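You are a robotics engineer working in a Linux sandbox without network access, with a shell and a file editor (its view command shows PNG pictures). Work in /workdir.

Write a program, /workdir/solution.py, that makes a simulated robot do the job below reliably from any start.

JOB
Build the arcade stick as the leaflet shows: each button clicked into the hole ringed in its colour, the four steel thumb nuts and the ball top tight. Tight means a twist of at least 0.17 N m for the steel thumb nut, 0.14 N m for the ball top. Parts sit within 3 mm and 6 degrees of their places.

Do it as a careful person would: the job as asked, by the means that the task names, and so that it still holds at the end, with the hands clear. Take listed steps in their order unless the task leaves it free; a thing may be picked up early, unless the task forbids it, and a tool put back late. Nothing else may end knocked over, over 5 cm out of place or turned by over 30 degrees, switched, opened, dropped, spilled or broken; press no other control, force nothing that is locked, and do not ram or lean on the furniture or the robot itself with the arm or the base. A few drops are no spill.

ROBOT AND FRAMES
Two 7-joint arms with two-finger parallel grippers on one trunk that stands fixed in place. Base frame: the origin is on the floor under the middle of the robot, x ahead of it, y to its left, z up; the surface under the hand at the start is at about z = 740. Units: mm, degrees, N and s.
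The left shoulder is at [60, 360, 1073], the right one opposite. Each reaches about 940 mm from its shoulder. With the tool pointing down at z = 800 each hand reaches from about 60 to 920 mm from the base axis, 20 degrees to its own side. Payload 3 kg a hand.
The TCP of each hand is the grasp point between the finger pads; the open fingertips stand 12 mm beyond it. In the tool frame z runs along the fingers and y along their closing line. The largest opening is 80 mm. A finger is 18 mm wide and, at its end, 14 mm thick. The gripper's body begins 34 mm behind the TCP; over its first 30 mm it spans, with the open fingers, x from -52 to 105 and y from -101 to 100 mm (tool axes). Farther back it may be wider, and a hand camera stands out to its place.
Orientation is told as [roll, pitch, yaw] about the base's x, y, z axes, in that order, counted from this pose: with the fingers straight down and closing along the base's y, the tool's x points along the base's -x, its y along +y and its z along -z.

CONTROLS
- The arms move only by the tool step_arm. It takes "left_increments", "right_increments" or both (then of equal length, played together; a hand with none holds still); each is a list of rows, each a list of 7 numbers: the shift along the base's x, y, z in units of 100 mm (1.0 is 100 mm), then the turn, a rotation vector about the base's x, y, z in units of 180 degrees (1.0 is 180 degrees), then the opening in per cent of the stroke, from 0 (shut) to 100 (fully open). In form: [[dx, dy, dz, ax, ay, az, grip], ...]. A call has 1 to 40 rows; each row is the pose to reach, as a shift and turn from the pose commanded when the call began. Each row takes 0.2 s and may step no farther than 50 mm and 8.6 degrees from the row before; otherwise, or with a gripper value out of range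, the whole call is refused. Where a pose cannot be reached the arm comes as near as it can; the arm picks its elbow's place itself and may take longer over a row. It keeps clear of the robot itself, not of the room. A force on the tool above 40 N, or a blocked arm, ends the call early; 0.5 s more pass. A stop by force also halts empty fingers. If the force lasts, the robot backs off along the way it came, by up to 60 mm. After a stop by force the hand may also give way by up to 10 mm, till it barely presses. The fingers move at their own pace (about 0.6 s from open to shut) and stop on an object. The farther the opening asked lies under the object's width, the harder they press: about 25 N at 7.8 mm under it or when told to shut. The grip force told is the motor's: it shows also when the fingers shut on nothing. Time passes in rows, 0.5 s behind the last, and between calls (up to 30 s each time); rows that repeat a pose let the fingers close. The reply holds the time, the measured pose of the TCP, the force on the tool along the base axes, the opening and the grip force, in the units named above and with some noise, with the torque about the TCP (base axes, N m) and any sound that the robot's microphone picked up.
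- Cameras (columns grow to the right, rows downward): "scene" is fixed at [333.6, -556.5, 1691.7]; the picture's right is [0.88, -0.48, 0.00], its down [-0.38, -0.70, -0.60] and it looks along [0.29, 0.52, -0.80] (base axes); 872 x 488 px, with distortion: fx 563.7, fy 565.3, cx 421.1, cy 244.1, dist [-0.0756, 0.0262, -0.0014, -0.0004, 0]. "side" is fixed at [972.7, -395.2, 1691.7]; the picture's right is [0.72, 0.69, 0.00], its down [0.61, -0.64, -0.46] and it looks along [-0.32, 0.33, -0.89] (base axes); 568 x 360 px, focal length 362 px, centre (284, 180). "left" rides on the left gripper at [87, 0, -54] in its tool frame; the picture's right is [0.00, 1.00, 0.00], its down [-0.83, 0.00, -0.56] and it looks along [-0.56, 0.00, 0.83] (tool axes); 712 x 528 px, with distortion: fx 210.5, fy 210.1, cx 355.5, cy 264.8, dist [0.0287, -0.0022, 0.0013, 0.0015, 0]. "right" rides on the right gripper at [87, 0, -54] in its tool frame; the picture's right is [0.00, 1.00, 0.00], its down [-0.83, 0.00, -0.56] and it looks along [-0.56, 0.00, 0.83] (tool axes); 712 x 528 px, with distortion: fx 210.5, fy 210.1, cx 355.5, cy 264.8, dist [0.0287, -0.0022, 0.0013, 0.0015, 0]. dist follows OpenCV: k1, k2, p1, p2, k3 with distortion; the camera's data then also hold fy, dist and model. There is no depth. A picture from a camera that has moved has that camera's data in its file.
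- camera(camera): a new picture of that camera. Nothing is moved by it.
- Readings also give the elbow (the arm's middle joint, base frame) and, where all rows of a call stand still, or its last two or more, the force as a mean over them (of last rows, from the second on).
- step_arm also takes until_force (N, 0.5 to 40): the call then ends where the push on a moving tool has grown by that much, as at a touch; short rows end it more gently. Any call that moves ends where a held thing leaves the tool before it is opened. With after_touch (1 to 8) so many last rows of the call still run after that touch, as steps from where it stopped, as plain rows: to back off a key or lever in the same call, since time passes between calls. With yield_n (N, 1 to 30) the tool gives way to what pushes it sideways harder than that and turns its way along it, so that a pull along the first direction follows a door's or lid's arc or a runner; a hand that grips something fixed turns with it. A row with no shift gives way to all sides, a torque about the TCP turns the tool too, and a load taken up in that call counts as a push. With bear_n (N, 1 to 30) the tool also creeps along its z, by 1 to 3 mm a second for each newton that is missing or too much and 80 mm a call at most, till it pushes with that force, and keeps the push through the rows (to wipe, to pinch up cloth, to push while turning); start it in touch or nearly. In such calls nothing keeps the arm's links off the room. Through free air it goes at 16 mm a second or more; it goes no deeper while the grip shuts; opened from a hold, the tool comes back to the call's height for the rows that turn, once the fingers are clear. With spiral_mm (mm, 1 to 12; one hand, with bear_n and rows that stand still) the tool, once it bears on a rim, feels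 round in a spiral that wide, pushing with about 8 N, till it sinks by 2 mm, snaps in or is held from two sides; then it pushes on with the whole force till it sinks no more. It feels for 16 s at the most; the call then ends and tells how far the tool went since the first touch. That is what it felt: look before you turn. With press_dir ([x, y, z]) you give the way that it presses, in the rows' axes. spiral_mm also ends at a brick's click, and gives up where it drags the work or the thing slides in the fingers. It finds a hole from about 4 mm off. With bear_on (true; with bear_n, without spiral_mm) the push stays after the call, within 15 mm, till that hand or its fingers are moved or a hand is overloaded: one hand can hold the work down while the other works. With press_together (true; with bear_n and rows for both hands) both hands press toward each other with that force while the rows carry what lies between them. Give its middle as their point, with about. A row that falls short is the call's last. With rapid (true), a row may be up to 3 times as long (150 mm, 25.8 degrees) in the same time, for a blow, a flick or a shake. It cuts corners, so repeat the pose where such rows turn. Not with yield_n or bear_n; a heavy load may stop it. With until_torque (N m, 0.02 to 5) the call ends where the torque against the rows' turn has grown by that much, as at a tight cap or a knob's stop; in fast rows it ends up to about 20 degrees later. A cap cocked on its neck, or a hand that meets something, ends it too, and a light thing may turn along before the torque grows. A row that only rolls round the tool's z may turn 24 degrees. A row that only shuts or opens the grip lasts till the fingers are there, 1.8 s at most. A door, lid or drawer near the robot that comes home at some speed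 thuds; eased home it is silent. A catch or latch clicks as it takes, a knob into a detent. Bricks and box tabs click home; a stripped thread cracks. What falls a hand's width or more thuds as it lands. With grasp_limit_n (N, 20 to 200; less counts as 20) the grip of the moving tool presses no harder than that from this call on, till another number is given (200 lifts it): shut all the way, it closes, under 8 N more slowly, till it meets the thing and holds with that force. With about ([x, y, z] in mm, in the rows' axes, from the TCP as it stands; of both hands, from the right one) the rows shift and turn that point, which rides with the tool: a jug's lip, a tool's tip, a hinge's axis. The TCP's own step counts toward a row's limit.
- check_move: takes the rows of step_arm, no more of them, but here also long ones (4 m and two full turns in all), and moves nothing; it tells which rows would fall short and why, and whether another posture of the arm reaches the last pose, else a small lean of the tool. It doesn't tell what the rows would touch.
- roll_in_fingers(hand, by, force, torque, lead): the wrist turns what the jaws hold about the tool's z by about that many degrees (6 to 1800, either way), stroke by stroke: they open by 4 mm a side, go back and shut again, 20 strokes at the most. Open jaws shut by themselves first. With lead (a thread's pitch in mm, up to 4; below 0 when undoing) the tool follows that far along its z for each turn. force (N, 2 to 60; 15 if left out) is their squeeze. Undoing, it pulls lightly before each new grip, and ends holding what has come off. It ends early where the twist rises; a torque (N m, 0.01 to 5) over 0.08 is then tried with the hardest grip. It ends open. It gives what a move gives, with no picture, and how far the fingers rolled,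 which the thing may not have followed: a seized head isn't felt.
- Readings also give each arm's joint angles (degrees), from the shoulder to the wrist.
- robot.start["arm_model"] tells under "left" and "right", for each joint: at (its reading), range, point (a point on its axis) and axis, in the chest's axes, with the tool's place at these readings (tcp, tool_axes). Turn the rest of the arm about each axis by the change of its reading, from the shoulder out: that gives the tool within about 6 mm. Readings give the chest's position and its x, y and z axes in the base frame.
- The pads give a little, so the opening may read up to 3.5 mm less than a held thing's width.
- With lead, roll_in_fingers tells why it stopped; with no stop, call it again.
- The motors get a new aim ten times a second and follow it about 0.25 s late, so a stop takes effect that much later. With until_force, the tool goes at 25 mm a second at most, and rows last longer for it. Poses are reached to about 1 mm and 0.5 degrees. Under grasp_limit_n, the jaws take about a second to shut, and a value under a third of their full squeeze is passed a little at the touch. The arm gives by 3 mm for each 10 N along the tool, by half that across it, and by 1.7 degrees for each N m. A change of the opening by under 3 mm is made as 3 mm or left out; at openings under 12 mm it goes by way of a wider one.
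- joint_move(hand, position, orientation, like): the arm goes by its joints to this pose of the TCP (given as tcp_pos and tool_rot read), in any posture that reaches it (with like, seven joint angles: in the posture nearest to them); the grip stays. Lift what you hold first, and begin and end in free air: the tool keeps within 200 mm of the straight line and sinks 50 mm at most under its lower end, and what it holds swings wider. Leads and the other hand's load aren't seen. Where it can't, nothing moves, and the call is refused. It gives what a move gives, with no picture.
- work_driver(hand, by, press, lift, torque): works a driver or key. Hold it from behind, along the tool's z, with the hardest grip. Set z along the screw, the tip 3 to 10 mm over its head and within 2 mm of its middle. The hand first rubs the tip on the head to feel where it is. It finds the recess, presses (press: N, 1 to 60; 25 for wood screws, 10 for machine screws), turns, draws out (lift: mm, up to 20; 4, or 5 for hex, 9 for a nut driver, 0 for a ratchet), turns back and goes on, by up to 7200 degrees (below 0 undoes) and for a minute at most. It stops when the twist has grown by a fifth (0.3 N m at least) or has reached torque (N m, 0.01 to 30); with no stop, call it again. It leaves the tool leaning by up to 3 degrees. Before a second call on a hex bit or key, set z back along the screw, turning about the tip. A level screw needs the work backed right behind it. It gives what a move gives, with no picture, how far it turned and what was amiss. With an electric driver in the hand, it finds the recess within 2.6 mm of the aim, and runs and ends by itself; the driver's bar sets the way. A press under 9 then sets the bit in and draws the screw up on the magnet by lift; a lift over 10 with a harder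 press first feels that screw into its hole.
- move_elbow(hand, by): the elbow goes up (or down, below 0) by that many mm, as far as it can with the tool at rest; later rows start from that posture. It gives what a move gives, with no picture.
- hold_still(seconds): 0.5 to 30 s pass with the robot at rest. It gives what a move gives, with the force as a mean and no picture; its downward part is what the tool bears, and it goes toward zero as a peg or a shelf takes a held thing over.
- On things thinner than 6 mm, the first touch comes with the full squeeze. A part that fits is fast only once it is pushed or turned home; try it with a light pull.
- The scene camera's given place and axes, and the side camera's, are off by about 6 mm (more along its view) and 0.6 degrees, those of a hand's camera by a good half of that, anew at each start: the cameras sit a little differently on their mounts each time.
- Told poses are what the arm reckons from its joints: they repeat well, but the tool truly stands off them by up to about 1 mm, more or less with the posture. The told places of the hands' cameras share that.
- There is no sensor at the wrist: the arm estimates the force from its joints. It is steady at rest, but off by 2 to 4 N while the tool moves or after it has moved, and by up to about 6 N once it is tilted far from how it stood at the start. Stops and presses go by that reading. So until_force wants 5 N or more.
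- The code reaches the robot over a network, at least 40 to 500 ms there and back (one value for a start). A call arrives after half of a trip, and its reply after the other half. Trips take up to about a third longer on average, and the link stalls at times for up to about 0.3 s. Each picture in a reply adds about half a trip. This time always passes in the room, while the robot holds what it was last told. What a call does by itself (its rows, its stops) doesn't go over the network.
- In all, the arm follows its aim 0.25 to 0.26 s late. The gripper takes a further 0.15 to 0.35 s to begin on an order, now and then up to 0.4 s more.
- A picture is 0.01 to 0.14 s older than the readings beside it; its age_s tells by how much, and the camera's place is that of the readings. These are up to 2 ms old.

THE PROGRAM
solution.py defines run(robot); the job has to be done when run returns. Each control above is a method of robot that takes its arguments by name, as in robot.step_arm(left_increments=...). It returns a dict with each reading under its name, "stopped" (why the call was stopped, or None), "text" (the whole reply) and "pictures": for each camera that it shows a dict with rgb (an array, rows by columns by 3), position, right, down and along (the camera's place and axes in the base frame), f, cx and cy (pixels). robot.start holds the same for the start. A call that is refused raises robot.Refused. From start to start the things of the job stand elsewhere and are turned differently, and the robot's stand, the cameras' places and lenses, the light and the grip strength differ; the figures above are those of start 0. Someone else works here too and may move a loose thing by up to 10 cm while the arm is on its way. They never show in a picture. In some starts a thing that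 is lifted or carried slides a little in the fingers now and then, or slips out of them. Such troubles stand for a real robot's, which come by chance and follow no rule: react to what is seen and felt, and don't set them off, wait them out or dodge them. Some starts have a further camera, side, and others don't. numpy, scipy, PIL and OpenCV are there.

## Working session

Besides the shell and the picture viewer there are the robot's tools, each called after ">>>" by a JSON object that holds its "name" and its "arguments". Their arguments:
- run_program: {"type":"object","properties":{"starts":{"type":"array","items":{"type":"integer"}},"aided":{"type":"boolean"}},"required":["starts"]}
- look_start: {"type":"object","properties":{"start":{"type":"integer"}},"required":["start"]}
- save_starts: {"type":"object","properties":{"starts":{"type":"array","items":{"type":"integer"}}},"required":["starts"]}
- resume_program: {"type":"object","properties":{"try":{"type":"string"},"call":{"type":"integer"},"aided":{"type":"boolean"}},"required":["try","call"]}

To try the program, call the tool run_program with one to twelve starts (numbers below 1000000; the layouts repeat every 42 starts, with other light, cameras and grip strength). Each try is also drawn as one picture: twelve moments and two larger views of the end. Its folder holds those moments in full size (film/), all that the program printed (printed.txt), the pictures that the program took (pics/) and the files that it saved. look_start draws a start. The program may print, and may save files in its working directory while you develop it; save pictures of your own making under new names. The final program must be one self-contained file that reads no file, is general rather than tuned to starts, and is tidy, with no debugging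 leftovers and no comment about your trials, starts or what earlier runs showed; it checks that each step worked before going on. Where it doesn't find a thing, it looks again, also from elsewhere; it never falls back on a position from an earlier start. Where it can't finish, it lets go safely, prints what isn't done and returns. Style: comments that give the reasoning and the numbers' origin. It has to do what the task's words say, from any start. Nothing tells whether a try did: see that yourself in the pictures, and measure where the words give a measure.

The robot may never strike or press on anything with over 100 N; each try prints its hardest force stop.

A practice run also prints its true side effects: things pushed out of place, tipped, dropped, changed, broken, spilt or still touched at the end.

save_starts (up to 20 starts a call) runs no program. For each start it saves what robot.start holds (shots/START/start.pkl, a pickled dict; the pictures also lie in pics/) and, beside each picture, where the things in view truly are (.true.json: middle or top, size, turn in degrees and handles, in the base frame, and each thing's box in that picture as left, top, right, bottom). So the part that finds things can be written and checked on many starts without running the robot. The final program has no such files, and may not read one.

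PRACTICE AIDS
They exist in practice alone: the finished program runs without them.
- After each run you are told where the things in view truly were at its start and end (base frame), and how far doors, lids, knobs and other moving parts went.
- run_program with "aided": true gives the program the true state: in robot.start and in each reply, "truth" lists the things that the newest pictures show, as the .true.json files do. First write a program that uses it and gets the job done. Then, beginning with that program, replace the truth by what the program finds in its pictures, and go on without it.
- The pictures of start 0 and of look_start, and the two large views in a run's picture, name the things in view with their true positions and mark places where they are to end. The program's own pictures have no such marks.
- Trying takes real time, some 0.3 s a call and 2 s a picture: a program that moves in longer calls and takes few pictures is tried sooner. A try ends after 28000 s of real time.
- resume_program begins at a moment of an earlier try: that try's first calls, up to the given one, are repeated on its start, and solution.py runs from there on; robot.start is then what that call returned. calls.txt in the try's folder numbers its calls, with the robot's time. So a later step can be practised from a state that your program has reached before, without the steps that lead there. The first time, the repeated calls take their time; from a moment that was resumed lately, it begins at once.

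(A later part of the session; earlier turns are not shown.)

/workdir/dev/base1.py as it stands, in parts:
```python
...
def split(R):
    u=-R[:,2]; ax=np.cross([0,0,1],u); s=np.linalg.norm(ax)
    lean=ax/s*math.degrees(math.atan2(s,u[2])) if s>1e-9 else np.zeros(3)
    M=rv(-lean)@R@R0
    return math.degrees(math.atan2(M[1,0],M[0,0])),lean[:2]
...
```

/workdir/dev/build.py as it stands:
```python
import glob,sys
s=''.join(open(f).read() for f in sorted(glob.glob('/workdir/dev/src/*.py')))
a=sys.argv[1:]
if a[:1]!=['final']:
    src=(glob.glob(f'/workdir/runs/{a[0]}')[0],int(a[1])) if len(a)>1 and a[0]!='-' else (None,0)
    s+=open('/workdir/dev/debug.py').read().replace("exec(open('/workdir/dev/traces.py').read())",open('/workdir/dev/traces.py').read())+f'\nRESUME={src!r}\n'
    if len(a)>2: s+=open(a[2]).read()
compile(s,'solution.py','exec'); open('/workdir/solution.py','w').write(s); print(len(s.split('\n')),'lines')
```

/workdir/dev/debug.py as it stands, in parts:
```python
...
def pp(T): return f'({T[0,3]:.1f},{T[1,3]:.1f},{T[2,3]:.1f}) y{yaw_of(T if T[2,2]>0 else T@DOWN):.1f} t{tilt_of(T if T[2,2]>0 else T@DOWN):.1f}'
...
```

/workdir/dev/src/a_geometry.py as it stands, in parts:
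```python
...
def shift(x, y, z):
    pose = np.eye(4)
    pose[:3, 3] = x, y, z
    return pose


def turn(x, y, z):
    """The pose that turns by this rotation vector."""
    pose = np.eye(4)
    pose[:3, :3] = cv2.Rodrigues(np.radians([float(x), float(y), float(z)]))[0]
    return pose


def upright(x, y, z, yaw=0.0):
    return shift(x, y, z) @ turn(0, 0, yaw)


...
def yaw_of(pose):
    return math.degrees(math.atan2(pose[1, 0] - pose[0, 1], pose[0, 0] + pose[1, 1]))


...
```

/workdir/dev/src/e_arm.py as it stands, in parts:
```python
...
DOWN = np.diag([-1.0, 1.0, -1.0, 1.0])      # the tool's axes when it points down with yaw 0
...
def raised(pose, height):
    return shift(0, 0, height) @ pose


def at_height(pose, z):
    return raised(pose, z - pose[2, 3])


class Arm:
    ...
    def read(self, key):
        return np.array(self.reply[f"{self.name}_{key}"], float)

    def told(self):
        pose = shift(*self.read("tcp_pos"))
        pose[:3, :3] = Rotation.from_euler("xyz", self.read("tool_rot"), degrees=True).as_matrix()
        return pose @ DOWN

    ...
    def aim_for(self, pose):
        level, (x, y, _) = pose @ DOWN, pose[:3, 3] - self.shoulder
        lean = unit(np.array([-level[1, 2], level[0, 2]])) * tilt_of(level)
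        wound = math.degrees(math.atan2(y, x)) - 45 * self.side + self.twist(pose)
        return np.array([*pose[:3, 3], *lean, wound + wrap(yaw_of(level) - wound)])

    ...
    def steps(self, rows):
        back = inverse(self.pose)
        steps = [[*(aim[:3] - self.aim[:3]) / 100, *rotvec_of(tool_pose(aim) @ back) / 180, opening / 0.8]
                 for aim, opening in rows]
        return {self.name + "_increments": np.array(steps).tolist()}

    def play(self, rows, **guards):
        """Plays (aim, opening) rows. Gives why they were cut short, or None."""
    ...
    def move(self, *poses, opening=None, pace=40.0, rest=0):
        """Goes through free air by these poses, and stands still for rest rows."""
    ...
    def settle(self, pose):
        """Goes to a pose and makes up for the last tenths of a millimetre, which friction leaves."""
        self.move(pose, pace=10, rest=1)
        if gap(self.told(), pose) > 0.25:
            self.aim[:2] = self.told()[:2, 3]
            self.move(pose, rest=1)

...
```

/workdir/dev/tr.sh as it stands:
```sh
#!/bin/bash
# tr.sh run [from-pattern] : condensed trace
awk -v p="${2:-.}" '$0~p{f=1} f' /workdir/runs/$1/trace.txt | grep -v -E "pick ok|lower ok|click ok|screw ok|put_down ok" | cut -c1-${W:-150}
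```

```bash
cd /workdir/dev; W=140 ./tr.sh 043_start2 "thumb nut mounting" | head -60; W=140 ./tr.sh 043_start8 "thumb nut mounting" | grep -E "twist|touch|mounting" | head -60
```

```text
170 319s best_grasp thumb nut mounting=True left cost 1.3 w21.3 at (349.1,-171.5,753.4) y-150.0 t0.0 to (529.0,212.5,802.8) y-90.0 t0.0
173 326s follow (348.5,-172.0,740.0) y0.0 t0.0 0.97 True
175 330s follow (348.4,-172.0,740.0) y0.0 t0.0 0.56 True
178 336s touch left 0.3 (347.9,-171.8,753.5) y-150.0 t0.5 F[ 1.6 -1.8  1.4]  
180 338s fit_held [ 0.48  0.03 12.9 ] [   0.76    0.01 -150.05] 0.67 w21.3 f45.2
183 348s check_held [ 0.47  0.03 12.86] [   0.76    0.01 -150.05] 0.54 w21.3
183 348s locate (595.6,100.5,739.7) y-90.0 t0.0
184 350s lift_elbow [ 35.  16. -25. 141.  18.  26.  81.]
186 353s check_held [ 0.47  0.02 12.94] [   0.76    0.01 -150.05] 0.56 w21.3
191 362s touch left 4.6 (524.1,213.8,810.8) y87.4 t0.9 F[2.1 0.5 1.3] stop 
196 369s touch left 4.5 (528.5,214.1,809.2) y87.4 t0.5 F[ 1.4 -1.1 -0.3] stop 
221 462s STOP roll_in_fingers the twist at the wrist rose to the torque asked for
221 462s twist ['fingers rolled: 22.0', 'strokes: 2', 'stopped: the twist at the wrist rose to the torque asked for']
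224 465s locate (595.4,100.8,739.9) y-89.9 t0.0
224 465s mount ok
225 465s best_grasp thumb nut mounting=True left cost 1.9 w21.3 at (632.7,-109.5,753.2) y-60.0 t0.0 to (662.3,212.9,803.1) y-14.9 t0.0
228 473s follow (632.9,-110.3,739.9) y0.0 t0.0 0.67 True
230 477s follow (632.7,-110.4,739.5) y0.0 t0.0 0.45 True
233 483s touch left 0.3 (632.0,-110.9,753.0) y-60.2 t0.1 F[ 0.5 -0.2  2.7]  
235 485s fit_held [-0.32  0.1  13.19] [ -0.03   0.   -60.19] 0.81 w21.3 f45.1
238 493s check_held [-0.32  0.1  13.43] [ -0.03   0.   -60.19] 0.73 w21.3
238 493s locate (595.3,100.8,739.1) y-89.9 t0.0
240 496s check_held [-0.32  0.1  13.29] [ -0.03   0.   -60.19] 0.73 w21.3
244 503s touch left 4.4 (657.0,212.5,810.2) y91.1 t0.1 F[ 0.2 -1.2  1.3] stop 
249 510s touch left 4.9 (662.3,212.5,809.3) y91.1 t0.1 F[ 2.4 -0.2  0. ] stop 
254 518s touch left 5.0 (662.2,211.9,809.4) y91.3 t0.4 F[ 1.  -1.1  0.6] stop 
259 526s touch left 4.8 (662.0,212.2,809.2) y90.9 t0.0 F[ 1.6 -2.3  0.1] stop 
264 533s touch left 4.8 (661.6,213.1,809.2) y91.5 t0.0 F[ 2.5 -2.9  0.7] stop 
269 540s touch left 4.9 (662.3,213.3,809.3) y90.9 t0.0 F[ 3.3 -2.  -0.3] stop 
274 548s touch left 4.9 (662.4,213.2,809.3) y91.2 t0.1 F[-0.6 -2.  -0.3] stop 
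279 554s touch left 4.8 (662.4,212.9,809.2) y91.2 t0.2 F[-5.8 -0.2  2. ] stop 
284 560s touch left 4.6 (662.2,212.4,809.0) y91.4 t0.3 F[-0.6 -1.5 -0.4] stop 
288 566s touch left 4.8 (661.5,211.3,809.2) y91.0 t0.0 F[ 1.9 -1.9  0.7] stop 
293 573s touch left 5.0 (660.0,212.7,809.4) y91.0 t0.0 F[ 2.  -1.6 -0.8] stop 
298 580s touch left 5.1 (661.2,213.2,809.5) y91.0 t0.2 F[ 1.7 -1.3 -0.2] stop 
303 588s touch left 5.1 (661.2,214.4,809.5) y91.5 t0.1 F[ 0.3 -0.8  0.7] stop 
308 594s touch left 4.9 (662.3,213.6,809.3) y91.0 t0.4 F[-0.7 -1.8 -0.1] stop 
313 601s touch left 4.7 (663.2,213.9,809.1) y91.0 t0.2 F[ 1.3 -1.   0.6] stop 
318 608s touch left 4.8 (663.2,213.7,809.2) y91.1 t0.3 F[0.8 2.3 1.2] stop 
323 615s touch left 4.6 (663.3,213.6,809.0) y91.3 t0.4 F[ 1.5 -0.6  1.3] stop 
328 623s touch left 4.6 (663.3,213.7,809.0) y91.0 t0.1 F[ 1.9 -0.8  0.1] stop 
329 624s lower TROUBLE the thumb nut does not go in
329 624s mount TROUBLE the thumb nut does not go in
335 644s touch left 7.9 (365.2,-60.7,753.2) y91.3 t0.1 F[ 0.9 -2.6  0.6] stop 
336 646s recover done
337 646s can_follow NO left hand would fall short: row 17, 18, 19, 20, 21, 22, 23 (row 17: joint 7 at its end (1 is at the shoulder); short 
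338 646s can_follow NO left hand would fall short: row 13, 14, 15, 16, 17, 18, 19, 20, 21, 22, 23, 24 (row 13: joint 7 at its end (1 is at t
339 646s can_follow NO left hand would fall short: row 17, 18, 19, 20, 21, 22, 23 (row 17: joint 7 at its end (1 is at the shoulder); short 
340 646s can_follow NO left hand would fall short: row 14, 15, 16, 17, 18, 19, 20, 21, 22, 23, 24, 25 (row 14: joint 7 at its end (1 is at t
341 646s can_follow NO left hand would fall short: row 14, 15, 16, 17, 18, 19, 20, 21, 22, 23, 24, 25, 26 (row 14: joint 7 at its end (1 is 
342 646s can_follow NO left hand would fall short: row 14, 15, 16, 17, 18, 19, 20, 21, 22, 23, 24, 25, 26, 27 (row 14: joint 2, 7 at its end
343 646s can_follow NO left hand would fall short: row 18, 19, 20, 21, 22, 23, 24 (row 18: joint 7 at its end (1 is at the shoulder); short 
344 646s can_follow NO left hand would fall short: row 14, 15, 16, 17, 18, 19, 20, 21, 22, 23, 24, 25, 26, 27, 28 (row 14: joint 7 at its en
345 646s can_follow NO left hand would fall short: row 18, 19, 20, 21, 22, 23 (row 18: joint 2, 7 at its end (1 is at the shoulder); short b
346 646s can_follow NO left hand would fall short: row 18, 19, 20, 21, 22, 23 (row 18: joint 2, 7 at its end (1 is at the shoulder); short b
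347 646s can_follow NO left hand would fall short: row 17, 18, 19, 20, 21, 22, 23 (row 17: joint 2, 7 at its end (1 is at the shoulder); sho
348 646s can_follow NO left hand would fall short: row 14, 15, 16, 17, 18, 19, 20, 21, 22, 23, 24, 25, 26, 27, 28, 29 (row 14: joint 7 at it
349 646s can_follow NO left hand would fall short: row 17, 18, 19, 20, 21, 22, 23 (row 17: joint 7 at its end (1 is at the shoulder); short 
350 646s can_follow NO left hand would fall short: row 14, 15, 16, 17, 18, 19, 20, 21, 22, 23, 24, 25, 26, 27, 28, 29, 30 (row 14: joint 2, 
351 646s can_follow NO left hand would fall short: row 18, 19, 20, 21, 22, 23, 24 (row 18: joint 2, 7 at its end (1 is at the shoulder); sho
122 195s best_grasp thumb nut mounting=True left cost 1.4 w21.3 at (463.9,-247.3,753.2) y-105.0 t0.0 to (528.5,113.2,803.4) y-90.0 t0.0
129 207s touch left -0.3 (463.8,-248.8,752.4) y-104.8 t0.2 F[ 0.5 -0.1  0.5]  
141 227s touch left 3.6 (524.1,114.3,809.9) y77.5 t0.2 F[ 1.1 -1.1  0. ] stop 
146 232s touch left 3.6 (528.7,113.1,808.5) y77.5 t0.3 F[-0.9 -0.4 -0.9] stop 
171 321s STOP roll_in_fingers the twist at the wrist rose to the torque asked for
171 321s twist ['fingers rolled: 2.0', 'strokes: 2', 'stopped: the twist at the wrist rose to the torque asked for']
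177 330s best_grasp thumb nut mounting=True right cost 2.1 w21.3 at (376.4,-360.9,753.0) y60.0 t0.0 to (663.3,113.7,803.6) y75.2 t0.0
184 342s touch left 0.3 (376.6,-361.0,753.1) y59.8 t0.1 F[-1.4  0.3 -1.4]  
197 362s touch left 3.7 (666.9,111.0,810.5) y-127.0 t0.4 F[-1.6  0.5  0.9] stop 
202 368s touch left 4.3 (662.9,113.5,809.7) y-127.1 t0.3 F[-2.1 -0.1 -0.1] stop 
207 375s touch left 4.3 (663.4,113.8,809.7) y-127.1 t0.4 F[-4.  -3.8  0.8] stop 
212 381s touch left 4.2 (663.2,114.0,809.6) y-127.1 t0.2 F[-6.7 -3.   0.3] stop 
217 386s touch left 4.2 (663.5,113.8,809.6) y-127.0 t0.2 F[-5.  -2.2  0.5] stop 
222 393s touch left 4.2 (663.2,113.4,809.6) y-127.0 t0.2 F[-0.7  1.4 -0.1] stop 
227 401s touch left 4.5 (661.9,114.7,809.9) y-127.3 t0.1 F[-0.7 -0.5  0. ] stop 
232 407s touch left 4.4 (662.4,114.7,809.8) y-126.8 t0.5 F[-1.5  0.3  0.8] stop 
237 412s touch left 4.3 (662.9,114.7,809.7) y-127.1 t0.3 F[-7.9 -3.8  1.3] stop 
242 418s touch left 4.3 (664.1,114.8,809.7) y-127.0 t0.3 F[-9.  -3.8  2.1] stop 
247 424s touch left 4.3 (664.4,114.6,809.7) y-126.9 t0.2 F[-1.  -0.5 -0.9] stop 
252 430s touch left 4.3 (663.4,112.6,809.7) y-126.9 t0.3 F[-1.   0.5  0.1] stop 
256 436s touch left 4.6 (663.2,112.4,810.0) y-127.2 t0.1 F[-0.5 -0.3 -0.5] stop 
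261 442s touch left 4.5 (662.3,112.7,809.9) y-127.3 t0.4 F[-0.9 -0.7 -0.2] stop 
266 449s touch left 4.7 (661.2,113.4,810.1) y-126.8 t0.0 F[-1.5  0.6 -0.5] stop 
271 455s touch left 4.4 (661.0,114.6,809.8) y-127.2 t0.4 F[-2.1 -0.1  1.3] stop 
276 461s touch left 4.1 (662.0,114.9,809.5) y-127.2 t0.1 F[-2.1 -0.2  0.4] stop 
281 466s touch left 4.3 (662.5,115.0,809.7) y-126.7 t0.7 F[-7.7 -4.2  0.2] stop 
287 480s touch left 8.2 (368.3,82.3,753.8) y-126.9 t0.4 F[-0.9 -1.9  1.6] stop 
291 490s best_grasp thumb nut mounting=True left cost 1.4 w21.3 at (367.8,81.4,753.2) y-81.8 t0.0 to (662.5,112.9,802.9) y-104.9 t0.0
298 504s touch left -0.3 (369.9,81.3,753.0) y-81.9 t0.4 F[ 0.4 -0.2 -0.4]  
311 524s touch left 4.5 (658.5,115.9,810.5) y82.9 t0.2 F[ 0.2 -0.2  2.1] stop 
316 530s touch left 4.6 (662.8,115.4,809.2) y82.6 t0.2 F[0.5 0.3 0.9] stop 
321 536s touch left 4.6 (663.3,115.1,809.2) y82.8 t0.6 F[-2.5  0.9  0.9] stop 
325 541s touch left 4.7 (663.0,115.0,809.3) y82.8 t0.2 F[ 0.7  0.4 -0.3] stop 
330 547s touch left 4.8 (662.8,116.0,809.4) y82.8 t0.3 F[0.2 0.4 0.8] stop 
335 553s touch left 5.1 (664.0,116.4,809.7) y82.8 t0.6 F[ 0.9 -0.3  1.1] stop 
340 560s touch left 5.1 (664.3,115.9,809.7) y82.8 t0.3 F[ 0.8 -0.4  0.5] stop 
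345 566s touch left 5.3 (664.1,115.9,809.9) y82.9 t0.5 F[-0.1  3.   0.4] stop 
350 572s touch left 4.9 (664.2,116.0,809.5) y83.2 t0.1 F[0.2 1.8 0.8] stop 
355 578s touch left 5.1 (663.0,115.2,809.7) y82.9 t0.1 F[4.7 1.8 0.8] stop 
360 584s touch left 6.6 (661.5,115.4,811.2) y82.7 t0.5 F[0.4 0.2 0.7] stop 
365 590s touch left 6.3 (662.0,116.3,810.9) y82.7 t0.3 F[ 0.6 -0.4  1.6] stop 
370 596s touch left 6.6 (663.0,116.8,811.2) y83.2 t0.2 F[ 0.3 -0.1  0. ] stop 
375 602s touch left 6.4 (664.4,117.1,811.0) y82.7 t0.5 F[-1.  -0.9  0.5] stop 
380 609s touch left 6.5 (665.0,116.8,811.1) y82.7 t0.2 F[1.5 0.2 1.2] stop 
384 614s touch left 6.4 (665.0,116.1,811.0) y82.9 t0.4 F[0.9 0.4 0.8] stop 
389 620s touch left 6.6 (664.4,114.4,811.2) y82.8 t0.4 F[ 1.2 -0.2 -0.3] stop 
394 626s touch left 6.5 (665.0,114.5,811.1) y82.8 t0.4 F[ 0.6 -0.3 -0.7] stop 
399 639s touch left 8.9 (366.7,80.0,753.7) y82.9 t0.3 F[1.  0.2 0.2] stop 
422 649s best_grasp thumb nut mounting=True right cost 2.1 w21.3 at (366.6,80.1,753.2) y98.0 t0.0 to (663.3,115.6,802.9) y75.3 t0.0
429 664s touch left -0.4 (366.7,80.5,752.5) y97.9 t0.3 F[-2.   1.1  0.3]  
443 684s touch left 4.1 (667.3,112.2,809.7) y-127.1 t0.4 F[-1.8  0.3  0.1] stop 
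448 690s touch left 4.0 (662.8,114.6,808.2) y-126.6 t0.4 F[-1.5  0.4 -1.4] stop 
473 775s STOP roll_in_fingers the twist at the wrist rose to the torque asked for
473 775s twist ['fingers rolled: 1.0', 'strokes: 2', 'stopped: the twist at the wrist rose to the torque asked for']
479 779s best_grasp thumb nut mounting=True right cost 1.4 w21.3 at (634.7,-249.5,753.0) y105.0 t0.0 to (529.2,-109.8,802.8) y75.0 t0.0
488 795s touch left -0.0 (634.3,-249.4,752.8) y104.8 t0.1 F[-1.2 -0.2 -1.8]  
501 814s touch left 3.8 (533.3,-112.7,810.3) y-136.6 t0.1 F[-2.4 -0.2  0.3] stop 
506 820s touch left 5.3 (530.1,-109.5,810.4) y-136.6 t0.1 F[-1.9  0.1  0.7] stop 
511 826s touch left 5.3 (530.3,-108.5,810.4) y-136.9 t0.4 F[-2.2  1.1  1.6] stop 
515 831s touch left 5.2 (530.5,-109.6,810.3) y-136.6 t0.1 F[-2.2  0.3 -2. ] stop 
```

```bash
cd /workdir; cat dev/x6.py | head -30
```

```text
def raw(robot):
    robot=robot.r
    st=dict(robot.start); st['pictures']={h:robot.camera(camera=h)['pictures'][h] for h in ('left','right')}
    class R:
        start=st
        def __getattr__(s,n): return getattr(robot,n)
    return robot,Arm(R(),'right'),Arm(R(),'left')

def _run(robot):
    robot,r,l=raw(robot); r=l; r.opening=0; T=r.told(); print(pp(T))
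    def yaw(tag):
        t=robot.camera(camera=r.name)['truth']; t=t['things'] if isinstance(t,dict) else t
        n=[x for x in t if 'nut' in x['name'] and np.hypot(*(np.array(x['centre'][:2])-T[:2,3]))<10]; p=[x for x in t if 'panel' in x['name']]
        print(tag,[x['yaw'] for x in n],[x['yaw'] for x in p],end='; ')
    def at(deg,z=0): return r.aim_for(raised(shift(*T[:3,3])@turn(0,0,deg)@shift(*-T[:3,3])@T,z))
    def back(z=0,op=32): 
        r.play([(r.aim,op)]*4); cur=r.aim[5]-at(0)[5]; r.play([(at(d,z),op) for d in np.linspace(cur,276,14)[1:]])
    r.grip(32); yaw('start'); back()
    for k in range(3):
        r.reply=robot.roll_in_fingers(hand=r.name,by=400,lead=1.0,force=6); r.aim=r.aim_for(r.told()); r.opening=float(r.read('grip_width'))
        print('roll',[x for x in r.reply['text'].split('\n') if x.startswith(('fingers r','strokes','stopped'))]); yaw('f6')
    T[2,3]=r.told()[2,3]
    for f in (9,12,16):
        back(); r.reply=robot.roll_in_fingers(hand=r.name,by=90,force=f); r.aim=r.aim_for(r.told()); r.opening=float(r.read('grip_width'))
        print([x for x in r.reply['text'].split('\n') if x.startswith(('fingers r','strokes','stopped'))]); yaw(f'f{f}')
    print()
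    for f in (20,25,30,35,40,200):
        back(); r.play([(r.aim,0)]*10,grasp_limit_n=f); F=r.read('finger_force')
        r.play([(at(276-23*j),0) for j in range(1,4)]); r.grip(32); yaw(f'{F} fast')
```

```bash
cd /workdir/dev; cat > x7.py <<'EOF'

def raw(robot):
    robot=robot.r
    st=dict(robot.start); st['pictures']={h:robot.camera(camera=h)['pictures'][h] for h in ('left','right')}
    class R:
        start=st
        def __getattr__(s,n): return getattr(robot,n)
    return robot,Arm(R(),'right'),Arm(R(),'left')
def _run(robot):
    robot,r,l=raw(robot)
    ball=float(r.read('grip_width'))<40
    if not ball: r=l
    r.opening=0; T=r.told(); print(pp(T))
    T=upright(*((593.6,68.1,846.2) if ball else (528.5,214.1,811)),yaw_of(T@DOWN))@DOWN
    def truth(tag):
        t=robot.camera(camera=r.name).get('truth',[]); t=t['things'] if isinstance(t,dict) else t
        print(tag,[(x['name'],x['centre'],x['yaw']) for x in t if 'centre' in x and np.hypot(*(np.array(x['centre'][:2])-T[:2,3]))<12])
    truth('start')
    def press(x,y,d=4):
        P=shift(x,y,0)@T
        r.move(at_height(r.pose,T[2,3]+2),pace=4); r.settle(raised(P,2)); a=r.read('tcp_pos')
        out=[]
        for dd in (d/2,d):
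            r.move(raised(P,-dd),pace=1,rest=2); out.append(f"{(r.read('tcp_pos')-T[:3,3]).round(1)} F{r.read('contact_force')}")
        print((x,y),(a-T[:3,3]).round(1),*out)
        return r.read('tcp_pos')[2]
    res={}
    for x,y in [(0,0),(0,4),(0,0),(1,0),(-1,0),(0,1),(0,-1),(2,0),(-2,0),(0,2),(0,-2),(1.5,1.5),(-1.5,1.5),(1.5,-1.5),(-1.5,-1.5),(3,0),(-3,0),(0,-3),(0,3)]:
        res[x,y]=press(x,y)
    truth('after')
    x,y=min(res,key=res.get); press(x,y); P=r.told(); P=upright(*P[:3,3],yaw_of(T@DOWN))@DOWN
    def at(deg,z=0): return r.aim_for(raised(shift(*P[:3,3])@turn(0,0,deg)@shift(*-P[:3,3])@P,z))
    for k in range(0,12,3):
        r.play([(at(-23*j,-2.5-23*j/360),0) for j in (k+1,k+2,k+3,k+3,k+3)]); print(k,r.read('tcp_pos'),r.read('contact_force'))
    for d in (0,1,2,3):
        r.play([(at(-276,d-1),0)]*3); print('pull',d,r.read('tcp_pos'),r.read('contact_force'))
    truth('pulled')
EOF
python3 build.py - 0 x7.py
```

```text
1795 lines
```

>>> {"name": "resume_program", "arguments": {"try": "runs/043_start2", "call": 186, "aided": true}}

```text
start 2: the program ran to its end; ended at 466 s after 77 calls; force stops 1, the hardest at 40 N; side effects: as nut is still touched; picture: runs/044_start2/film.png
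truly, at the start (base frame, mm): lever unit middle [764.0, 248.0, 780.0], turned -69.0 degrees; encoder board middle [737.0, 100.0, 761.0], turned -94.0 degrees; shaft sleeve middle [764.0, -177.0, 757.0], turned 147.0 degrees; dust washer middle [729.0, -10.0, 757.0], turned -94.0 degrees; control panel middle [610.0, 404.0, 768.0], turned -2.0 degrees; steel thumb nut middle [348.0, -172.0, 746.0], turned -85.0 degrees; steel thumb nut middle [632.0, -110.0, 746.0], turned 4.0 degrees; steel thumb nut middle [649.0, -343.0, 746.0], turned -6.0 degrees; steel thumb nut middle [439.0, -314.0, 746.0], turned 177.0 degrees; red arcade button middle [401.0, -143.0, 755.0], turned -108.0 degrees; yellow arcade button middle [557.0, -124.0, 755.0], turned 64.0 degrees; blue arcade button middle [437.0, -223.0, 755.0], turned -78.0 degrees; white arcade button middle [776.0, -233.0, 755.0], turned 3.0 degrees; blue arcade button middle [390.0, 133.0, 755.0], turned -144.0 degrees; white arcade button middle [473.0, 10.0, 755.0], turned 163.0 degrees; red arcade button middle [684.0, -122.0, 755.0], turned -121.0 degrees
truly, at the end (base frame, mm): lever unit middle [593.0, 178.0, 786.0], turned -91.0 degrees; encoder board middle [591.0, 56.0, 760.0], turned -91.0 degrees; shaft sleeve middle [764.0, -177.0, 757.0], turned 147.0 degrees; dust washer middle [729.0, -10.0, 757.0], turned -94.0 degrees; control panel middle [597.0, 102.0, 788.0], turned -91.0 degrees; steel thumb nut middle [531.0, 215.0, 804.0], turned 162.0 degrees; steel thumb nut middle [632.0, -110.0, 746.0], turned 4.0 degrees; steel thumb nut middle [649.0, -343.0, 746.0], turned -6.0 degrees; steel thumb nut middle [439.0, -314.0, 746.0], turned 177.0 degrees; red arcade button middle [401.0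, -143.0, 755.0], turned -108.0 degrees; yellow arcade button middle [557.0, -124.0, 755.0], turned 64.0 degrees; blue arcade button middle [437.0, -223.0, 755.0], turned -78.0 degrees; white arcade button middle [776.0, -233.0, 755.0], turned 3.0 degrees; blue arcade button middle [390.0, 133.0, 755.0], turned -144.0 degrees; white arcade button middle [473.0, 10.0, 755.0], turned 163.0 degrees; red arcade button middle [684.0, -122.0, 755.0], turned -121.0 degrees
(528.6,213.6,831.1) y87.4 t0.9
start [('steel thumb nut', [528.0, 213.0, 824.0], 153.0)]
(0, 0) [-0.2 -0.1  2. ] [-0.5 -0.3 -1.5] F[ 1.1 -1.9  1.5] [-0.5 -0.3 -1.5] F[ 0.1 -1.   6.5]
(0, 4) [0.9 4.2 1.8] [ 0.9  4.2 -0.1] F[ 0.6 -0.3  6.6] [ 1.   4.1 -0.2] F[1.8 0.7 8.8]
(0, 0) [0.4 0.3 2.4] [-0.5 -0.1 -1.9] F[ 0.8 -1.   0.3] [-0.2 -0.3 -1.9] F[-0.5 -0.8  5.2]
(1, 0) [ 0.9 -0.1  2.6] [ 1.1  0.1 -1.5] F[ 1.  -0.4  0.9] [ 1.1  0.1 -1.5] F[-0.7  0.1  6. ]
(-1, 0) [-1.  -0.2  1.7] [-0.6  0.1 -1.1] F[ 2.1 -0.4  3. ] [-0.3 -0.1 -1.2] F[0.4 0.1 9.4]
(0, 1) [0.2 1.  1.7] [ 0.   0.8 -0.9] F[-0.1 -2.7  5.7] [ 0.   0.7 -0.9] F[-2.  -2.  10.9]
(0, -1) [ 0.  -1.5  1.7] [ 0.4 -1.6  0.4] F[-2.  -0.1  5.3] [ 0.6 -1.6  0.3] F[-3.6  0.6 10.9]
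(2, 0) [2.2 0.1 2. ] [2.5 0.2 0.4] F[-2.2 -0.1  4.6] [2.8 0.1 0.4] F[-3.9  0.4  9.6]
(-2, 0) [-2.   0.8  1.7] [-2.   0.5  0.7] F[-0.2  1.2  7.6] [-1.7  0.4  0.7] F[-2.9  0.3 10.5]
(0, 2) [0.  2.1 1.5] [0.2 1.8 1.1] F[ 0.2 -0.1  9.4] [0.4 1.7 1.1] F[-0.5  0.2 11.9]
(0, -2) [ 0.2 -2.3  1.7] [ 0.6 -2.   0.7] F[-0.1 -1.9  5.3] [ 0.7 -2.2  0.6] F[ 0.1 -0.3  9.9]
(1.5, 1.5) [0.6 1.3 1.9] [ 1.4  1.3 -1. ] F[ 0.3 -2.5  4.4] [ 1.8  1.2 -1. ] F[-0.7 -2.1  8.7]
(-1.5, 1.5) [-1.6  1.7  1.9] [-1.6  1.6  0.7] F[-0.9 -1.9  6.9] [-1.5  1.5  0.7] F[-0.7 -0.2 11.5]
(1.5, -1.5) [ 2.  -1.5  1.7] [ 2.2 -1.6  0.5] F[-1.5  1.   6.8] [ 2.4 -1.6  0.5] F[-2.9  1.3 11.7]
(-1.5, -1.5) [-1.4 -1.9  1.8] [-1.2 -1.9  0.6] F[ 0.1 -0.8  6.6] [-1.1 -1.9  0.6] F[-0.3 -2.1 10.9]
e: the left arm was stopped on its way: stopped in row 3 (left hand): the force on the tool passed its limit at 40 N (the readings are from after the stop); the commanded pose is now the measured one

calls 1 real 91 cpu 1
```

>>> {"name": "resume_program", "arguments": {"try": "runs/043_start8", "call": 1072, "aided": true}}

```text
start 8: the program ran to its end; ended at 1882 s after 112 calls; force stops 0; side effects: as ball is still touched; picture: runs/045_start8/film.png
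truly, at the start (base frame, mm): lever unit middle [758.0, 139.0, 780.0], turned -8.0 degrees; encoder board middle [733.0, 18.0, 761.0], turned -88.0 degrees; shaft sleeve middle [764.0, 83.0, 757.0], turned 86.0 degrees; dust washer middle [737.0, -93.0, 757.0], turned -88.0 degrees; control panel middle [705.0, 283.0, 768.0], turned 2.0 degrees; steel thumb nut middle [376.0, -361.0, 746.0], turned 95.0 degrees; steel thumb nut middle [464.0, -248.0, 746.0], turned 151.0 degrees; steel thumb nut middle [580.0, -167.0, 746.0], turned 109.0 degrees; steel thumb nut middle [634.0, -250.0, 746.0], turned 4.0 degrees; red arcade button middle [619.0, -439.0, 755.0], turned -21.0 degrees; yellow arcade button middle [702.0, -179.0, 755.0], turned -137.0 degrees; blue arcade button middle [783.0, -370.0, 755.0], turned -42.0 degrees; white arcade button middle [485.0, -330.0, 755.0], turned -93.0 degrees; blue arcade button middle [466.0, -194.0, 755.0], turned 14.0 degrees; white arcade button middle [567.0, -227.0, 755.0], turned 40.0 degrees; red arcade button middle [663.0, -378.0, 755.0], turned 172.0 degrees
truly, at the end (base frame, mm): lever unit middle [592.0, 67.0, 788.0], turned -90.0 degrees; encoder board middle [592.0, -54.0, 760.0], turned -90.0 degrees; shaft sleeve middle [592.0, 68.0, 803.0], turned -8.0 degrees; dust washer middle [593.0, 68.0, 791.0], turned -149.0 degrees; control panel middle [598.0, -8.0, 788.0], turned -90.0 degrees; steel thumb nut middle [664.0, 103.0, 796.0], turned 163.0 degrees; steel thumb nut middle [530.0, 104.0, 796.0], turned -68.0 degrees; steel thumb nut middle [664.0, -121.0, 796.0], turned -163.0 degrees; steel thumb nut middle [530.0, -120.0, 796.0], turned 86.0 degrees; red arcade button middle [579.0, -66.0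, 784.0], turned -7.0 degrees; yellow arcade button middle [573.0, -104.0, 784.0], turned -77.0 degrees; blue arcade button middle [568.0, 10.0, 784.0], turned -72.0 degrees; white arcade button middle [611.0, -104.0, 784.0], turned -33.0 degrees; blue arcade button middle [617.0, -66.0, 784.0], turned 44.0 degrees; white arcade button middle [579.0, -28.0, 784.0], turned 130.0 degrees; red arcade button middle [606.0, 10.0, 784.0], turned -173.0 degrees
0)]
(0, 0) [-0.1  0.1  2.1] [-0.2  0.  -0.7] F[-2.3  0.8  1.3] [-0.2  0.1 -0.7] F[-3.7 -0.6  6. ]
(0, 4) [0.6 3.3 2.6] [0.5 3.6 0.7] F[-2.2 -3.9  1.9] [0.4 3.4 0.6] F[-2.5 -4.   4.5]
(0, 0) [-0.3  0.2  2.4] [-0.4  0.2 -0.6] F[-3.5  1.   0.3] [-0.4  0.3 -0.8] F[-4.8  0.   4.3]
(1, 0) [1.4 0.8 1.7] [ 0.8  0.7 -0.1] F[-3.4 -1.1  1.1] [ 0.7  0.7 -0.3] F[-4.4 -2.1  4.9]
(-1, 0) [-1.2 -0.1  1.8] [-1.1 -0.3 -0.6] F[-2.5  0.7  1.4] [-1.  -0.2 -0.8] F[-3.7 -0.4  5.7]
(0, 1) [0.7 1.6 1.7] [ 0.5  1.4 -0.2] F[-3.2  0.   2.4] [ 0.4  1.3 -0.3] F[-4.4 -1.   6.2]
(0, -1) [ 0.3 -0.8  2.1] [-0.1 -0.5 -0.9] F[-4.5  0.5  1.9] [-0.3 -0.5 -1. ] F[-5.8 -0.7  6. ]
(2, 0) [1.8 0.1 2.2] [1.8 0.4 0.1] F[-6.   0.9  1.9] [2.1 0.4 0.1] F[-8.1  0.3  5.7]
(-2, 0) [-2.2 -0.2  1.9] [-2.   0.1 -1. ] F[-1.3  2.4  1.2] [-1.6  0.2 -1.2] F[-1.8  0.4  6.6]
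(0, 2) [-0.8  2.1  1.9] [-0.1  1.3 -0.2] F[-3.7 -1.5  2.8] [ 0.   1.3 -0.3] F[-4.  -1.5  6.7]
(0, -2) [-0.2 -1.9  2.2] [-0.3 -1.6 -0.7] F[-5.   4.2  0.4] [-0.4 -1.2 -0.9] F[-6.   3.6  4.2]
(1.5, 1.5) [1.6 0.9 1.4] [ 1.6  1.3 -0.2] F[-3.7 -0.8  1.8] [ 1.5  1.2 -0.3] F[-4.7 -1.8  5.6]
(-1.5, 1.5) [-1.4  1.1  1.7] [-1.5  1.2 -0.9] F[-1.1 -1.9  1. ] [-1.5  1.2 -0.9] F[-2.7 -3.4  5.1]
(1.5, -1.5) [ 0.9 -1.3  1.8] [ 0.7 -1.2 -0.4] F[-3.5  4.4 -0.2] [ 0.8 -0.8 -0.5] F[-5.7  2.6  4.3]
(-1.5, -1.5) [-1.9 -1.5  1.7] [-1.8 -1.4 -0.9] F[-1.3  1.4  0.7] [-1.8 -1.3 -0.9] F[-1.5  1.5  4.6]
(3, 0) [2.8 0.5 2.3] [2.9 0.2 0.1] F[-5.   2.1  1.8] [2.9 0.2 0.1] F[-7.4  1.5  6.2]
(-3, 0) [-2.9 -0.6  2. ] [-2.9 -0.5 -0.5] F[1.3 0.4 1.8] [-2.7 -0.2 -0.6] F[0.9 0.2 5.2]
(0, -3) [-0.7 -2.6  1.7] [-0.4 -2.2 -0.5] F[-5.4  2.7  2.4] [-0.4 -1.9 -0.6] F[-6.4  2.6  5.9]
(0, 3) [0.5 2.1 2.2] [0.4 2.6 0.2] F[-4.  -4.2  4.5] [0.7 2.7 0.2] F[-5.2 -4.9  8.3]
after [('lever unit', [594.0, 69.0, 788.0], -90.0), ('shaft sleeve', [595.0, 69.0, 803.0], -8.0), ('dust washer', [594.0, 68.0, 791.0], -149.0)]
(-2, 0) [-2.5  0.5  2.1] [-2.5  0.2 -1. ] F[ 1.8 -1.   0.1] [-2.3  0.2 -1.2] F[ 0.7 -1.8  4.2]
0 [591.1  68.6 844.9] [-0.3  0.7  2.3]
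3 [591.6  68.7 844.7] [0.7 1.6 1.5]
6 [591.4  68.5 844.8] [-0.2 -0.7  3.6]
9 [591.4  68.6 844.7] [-0.3  1.2  3.4]
pull 0 [591.   68.5 844.8] [1.2 3.  0. ]
pull 1 [590.7  68.4 845. ] [ 1.5  3.1 -1.6]
pull 2 [590.6  68.7 845.2] [ 2.1  2.  -3.4]
pull 3 [590.2  68.2 846.5] [ 1.5  2.2 -3.2]
pulled [('lever unit', [592.0, 67.0, 788.0], -90.0), ('shaft sleeve', [592.0, 68.0, 803.0], -8.0), ('dust washer', [593.0, 68.0, 791.0], -149.0)]
calls 1 real 194 cpu 2
```

```bash
cd /workdir/dev; head -c 600 /workdir/runs/045_start8/printed.txt; python3 - <<'EOF'
s=open('x7.py').read()
s=s[:s.index("    def press(x,y,d=4):")]+'''
    for x,y in ([(2.5,0),(0,-2.5),(-2,2),(0,0)] if not ball else [(3,0),(0,3),(0,0)]):
        P=shift(x,y,0)@T
        r.move(at_height(r.pose,T[2,3]+25),pace=2,rest=2); truth('up'); r.settle(raised(P,4)); r.settle(raised(P,1.5)); t0=r.reply['time_s']
        r.reply=robot.step_arm(**r.steps([(r.aim,0)]*3),bear_n=8,spiral_mm=4); r.aim=r.aim_for(r.told())
        print((x,y),round(r.reply['time_s']-t0),(r.read('tcp_pos')-T[:3,3]).round(1),r.read('contact_force'),r.reply['stopped'],[l for l in r.reply['text'].split('\\n') if not l.startswith(('left','right','chest','time'))])
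        truth('in')
'''
open('x8.py','w').write(s)
EOF
python3 build.py - 0 x8.py
```

```text
(593.7,67.2,866.1) y-126.1 t0.4
start [('lever unit', [593.0, 68.0, 786.0], -90.0), ('shaft sleeve', [593.0, 67.0, 801.0], -7.0), ('dust washer', [593.0, 67.0, 791.0], -149.0)]
(0, 0) [-0.1  0.1  2.1] [-0.2  0.  -0.7] F[-2.3  0.8  1.3] [-0.2  0.1 -0.7] F[-3.7 -0.6  6. ]
(0, 4) [0.6 3.3 2.6] [0.5 3.6 0.7] F[-2.2 -3.9  1.9] [0.4 3.4 0.6] F[-2.5 -4.   4.5]
(0, 0) [-0.3  0.2  2.4] [-0.4  0.2 -0.6] F[-3.5  1.   0.3] [-0.4  0.3 -0.8] F[-4.8  0.   4.3]
(1, 0) [1.4 0.8 1.7] [ 0.8  0.7 -0.1] F[-3.4 -1.1  1.1] [ 0.7  0.7 -0.3] F[-4.4 -2.1  4.9]
(-1, 0) [-1.2 -0.1  1.8] [-1.1 -0.3 -0.6] F[-2.5  0.7  1.4]1783 lines
```

>>> {"name": "resume_program", "arguments": {"try": "runs/043_start2", "call": 186, "aided": true}}

```text
start 2: the program ran to its end; ended at 422 s after 34 calls; force stops 0; side effects: as nut is still touched; picture: runs/046_start2/film.png
truly, at the start (base frame, mm): lever unit middle [764.0, 248.0, 780.0], turned -69.0 degrees; encoder board middle [737.0, 100.0, 761.0], turned -94.0 degrees; shaft sleeve middle [764.0, -177.0, 757.0], turned 147.0 degrees; dust washer middle [729.0, -10.0, 757.0], turned -94.0 degrees; control panel middle [610.0, 404.0, 768.0], turned -2.0 degrees; steel thumb nut middle [348.0, -172.0, 746.0], turned -85.0 degrees; steel thumb nut middle [632.0, -110.0, 746.0], turned 4.0 degrees; steel thumb nut middle [649.0, -343.0, 746.0], turned -6.0 degrees; steel thumb nut middle [439.0, -314.0, 746.0], turned 177.0 degrees; red arcade button middle [401.0, -143.0, 755.0], turned -108.0 degrees; yellow arcade button middle [557.0, -124.0, 755.0], turned 64.0 degrees; blue arcade button middle [437.0, -223.0, 755.0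], turned -78.0 degrees; white arcade button middle [776.0, -233.0, 755.0], turned 3.0 degrees; blue arcade button middle [390.0, 133.0, 755.0], turned -144.0 degrees; white arcade button middle [473.0, 10.0, 755.0], turned 163.0 degrees; red arcade button middle [684.0, -122.0, 755.0], turned -121.0 degrees
truly, at the end (base frame, mm): lever unit middle [591.0, 177.0, 786.0], turned -90.0 degrees; encoder board middle [590.0, 56.0, 760.0], turned -90.0 degrees; shaft sleeve middle [764.0, -177.0, 757.0], turned 147.0 degrees; dust washer middle [729.0, -10.0, 757.0], turned -94.0 degrees; control panel middle [595.0, 101.0, 788.0], turned -90.0 degrees; steel thumb nut middle [527.0, 213.0, 802.0], turned 162.0 degrees; steel thumb nut middle [632.0, -110.0, 746.0], turned 4.0 degrees; steel thumb nut middle [649.0, -343.0, 746.0], turned -6.0 degrees; steel thumb nut middle [439.0, -314.0, 746.0], turned 177.0 degrees; red arcade button middle [401.0, -143.0, 755.0], turned -108.0 degrees; yellow arcade button middle [557.0, -124.0, 755.0], turned 64.0 degrees; blue arcade button middle [437.0, -223.0, 755.0], turned -78.0 degrees; white arcade button middle [776.0, -233.0, 755.0], turned 3.0 degrees; blue arcade button middle [390.0, 133.0, 755.0], turned -144.0 degrees; white arcade button middle [473.0, 10.0, 755.0], turned 163.0 degrees; red arcade button middle [684.0, -122.0, 755.0], turned -121.0 degrees
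(528.3,213.6,830.8) y87.4 t0.9
start [('steel thumb nut', [528.0, 213.0, 824.0], 153.0)]
up [('steel thumb nut', [528.0, 212.0, 829.0], 153.0)]
(2.5, 0) 7 [-0.4 -1.3 -1.9] [ 2.5 -2.1  1.7] stopped in row 3 (left hand): it sank and bears again, or is held from two sides; the commanded pose is now the measured one ['the left tool went since the first touch: [-3.3, -1.3, -1.6]', 'stopped in row 3 (left hand): it sank and bears again, or is held from two sides; the commanded pose is now the measured one']
in [('steel thumb nut', [528.0, 213.0, 802.0], 162.0)]
up [('steel thumb nut', [528.0, 213.0, 829.0], 162.0)]
(0, -2.5) 6 [-0.4 -1.8 -2.1] [ 1.2 -1.8 -0.3] stopped in row 3 (left hand): it sank and bears again, or is held from two sides; the commanded pose is now the measured one ['the left tool went since the first touch: [0.2, 0.1, 0.0]', 'stopped in row 3 (left hand): it sank and bears again, or is held from two sides; the commanded pose is now the measured one']
in [('steel thumb nut', [528.0, 213.0, 802.0], 162.0)]
up [('steel thumb nut', [528.0, 213.0, 829.0], 162.0)]
(-2, 2) 9 [-0.6 -0.7 -1.5] [ 0.7 -1.7  0.7] stopped in row 3 (left hand): it sank and bears again, or is held from two sides; the commanded pose is now the measured one ['the left tool went since the first touch: [1.4, -2.8, -1.1]', 'stopped in row 3 (left hand): it sank and bears again, or is held from two sides; the commanded pose is now the measured one']
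in [('steel thumb nut', [528.0, 213.0, 802.0], 162.0)]
up [('steel thumb nut', [528.0, 213.0, 828.0], 162.0)]
(0, 0) 6 [-1.  -0.4 -2. ] [-0.2 -3.6  2.1] stopped in row 3 (left hand): it sank and bears again, or is held from two sides; the commanded pose is now the measured one ['the left tool went since the first touch: [-1.4, -0.5, -0.1]', 'stopped in row 3 (left hand): it sank and bears again, or is held from two sides; the commanded pose is now the measured one']
in [('steel thumb nut', [527.0, 213.0, 802.0], 162.0)]
calls 1 real 60 cpu 1
```

>>> {"name": "resume_program", "arguments": {"try": "runs/043_start8", "call": 1072, "aided": true}}

```text
start 8: the program ran to its end; ended at 1821 s after 27 calls; force stops 0; side effects: as ball is still touched; picture: runs/047_start8/film.png
truly, at the start (base frame, mm): lever unit middle [758.0, 139.0, 780.0], turned -8.0 degrees; encoder board middle [733.0, 18.0, 761.0], turned -88.0 degrees; shaft sleeve middle [764.0, 83.0, 757.0], turned 86.0 degrees; dust washer middle [737.0, -93.0, 757.0], turned -88.0 degrees; control panel middle [705.0, 283.0, 768.0], turned 2.0 degrees; steel thumb nut middle [376.0, -361.0, 746.0], turned 95.0 degrees; steel thumb nut middle [464.0, -248.0, 746.0], turned 151.0 degrees; steel thumb nut middle [580.0, -167.0, 746.0], turned 109.0 degrees; steel thumb nut middle [634.0, -250.0, 746.0], turned 4.0 degrees; red arcade button middle [619.0, -439.0, 755.0], turned -21.0 degrees; yellow arcade button middle [702.0, -179.0, 755.0], turned -137.0 degrees; blue arcade button middle [783.0, -370.0, 755.0], turned -42.0 degrees; white arcade button middle [485.0, -330.0, 755.0], turned -93.0 degrees; blue arcade button middle [466.0, -194.0, 755.0], turned 14.0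 degrees; white arcade button middle [567.0, -227.0, 755.0], turned 40.0 degrees; red arcade button middle [663.0, -378.0, 755.0], turned 172.0 degrees
truly, at the end (base frame, mm): lever unit middle [599.0, 68.0, 787.0], turned -92.0 degrees; shaft sleeve middle [598.0, 68.0, 802.0], turned -6.0 degrees; dust washer middle [598.0, 67.0, 791.0], turned -157.0 degrees; control panel middle [601.0, -8.0, 788.0], turned -92.0 degrees; steel thumb nut middle [672.0, 102.0, 796.0], turned 161.0 degrees; steel thumb nut middle [538.0, 107.0, 796.0], turned -70.0 degrees; steel thumb nut middle [664.0, -122.0, 796.0], turned -165.0 degrees; steel thumb nut middle [530.0, -117.0, 796.0], turned 84.0 degrees; red arcade button middle [582.0, -65.0, 784.0], turned -9.0 degrees; yellow arcade button middle [574.0, -103.0, 784.0], turned -79.0 degrees; blue arcade button middle [572.0, 11.0, 784.0], turned -74.0 degrees; white arcade button middle [612.0, -104.0, 784.0], turned -35.0 degrees; blue arcade button middle [620.0, -66.0, 784.0], turned 42.0 degrees; white arcade button middle [583.0, -27.0, 784.0], turned 128.0 degrees; red arcade button middle [610.0, 10.0, 784.0], turned -175.0 degrees; yellow arcade button middle [621.0, -28.0, 784.0], turned -9.0 degrees
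(593.6,67.3,866.0) y-126.1 t0.4
start [('lever unit', [593.0, 68.0, 786.0], -90.0), ('shaft sleeve', [593.0, 67.0, 801.0], -7.0), ('dust washer', [593.0, 67.0, 791.0], -149.0)]
up [('lever unit', [593.0, 68.0, 786.0], -90.0), ('shaft sleeve', [593.0, 67.0, 801.0], -7.0), ('dust washer', [593.0, 67.0, 791.0], -149.0)]
(3, 0) 17 [ 1.4 -3.7 -1.6] [-1.7  3.4  6.8] None ['the right tool went since the first touch: [-1.6, -4.5, -1.6]']
in [('lever unit', [594.0, 66.0, 788.0], -90.0), ('shaft sleeve', [595.0, 66.0, 803.0], -5.0), ('dust washer', [595.0, 66.0, 791.0], -151.0)]
up [('lever unit', [594.0, 65.0, 805.0], -90.0), ('shaft sleeve', [594.0, 64.0, 820.0], -5.0), ('dust washer', [595.0, 65.0, 804.0], -151.0)]
(0, 3) 17 [ 6.2  1.3 -2. ] [-9.2  3.8  4.7] None ['the right tool went since the first touch: [6.2, -1.7, 0.0]']
in [('lever unit', [597.0, 68.0, 788.0], -90.0), ('shaft sleeve', [598.0, 69.0, 803.0], -4.0), ('dust washer', [597.0, 69.0, 791.0], -155.0)]
up [('lever unit', [601.0, 66.0, 805.0], -92.0), ('shaft sleeve', [602.0, 67.0, 820.0], -7.0), ('dust washer', [602.0, 67.0, 803.0], -157.0)]
(0, 0) 17 [ 3.2 -0.4 -3.3] [0.1 2.1 7.6] None ['the right tool went since the first touch: [1.8, 0.7, -1.6]']
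in [('lever unit', [599.0, 68.0, 787.0], -92.0), ('shaft sleeve', [598.0, 68.0, 802.0], -6.0), ('dust washer', [598.0, 67.0, 791.0], -157.0)]
calls 1 real 113 cpu 1
```

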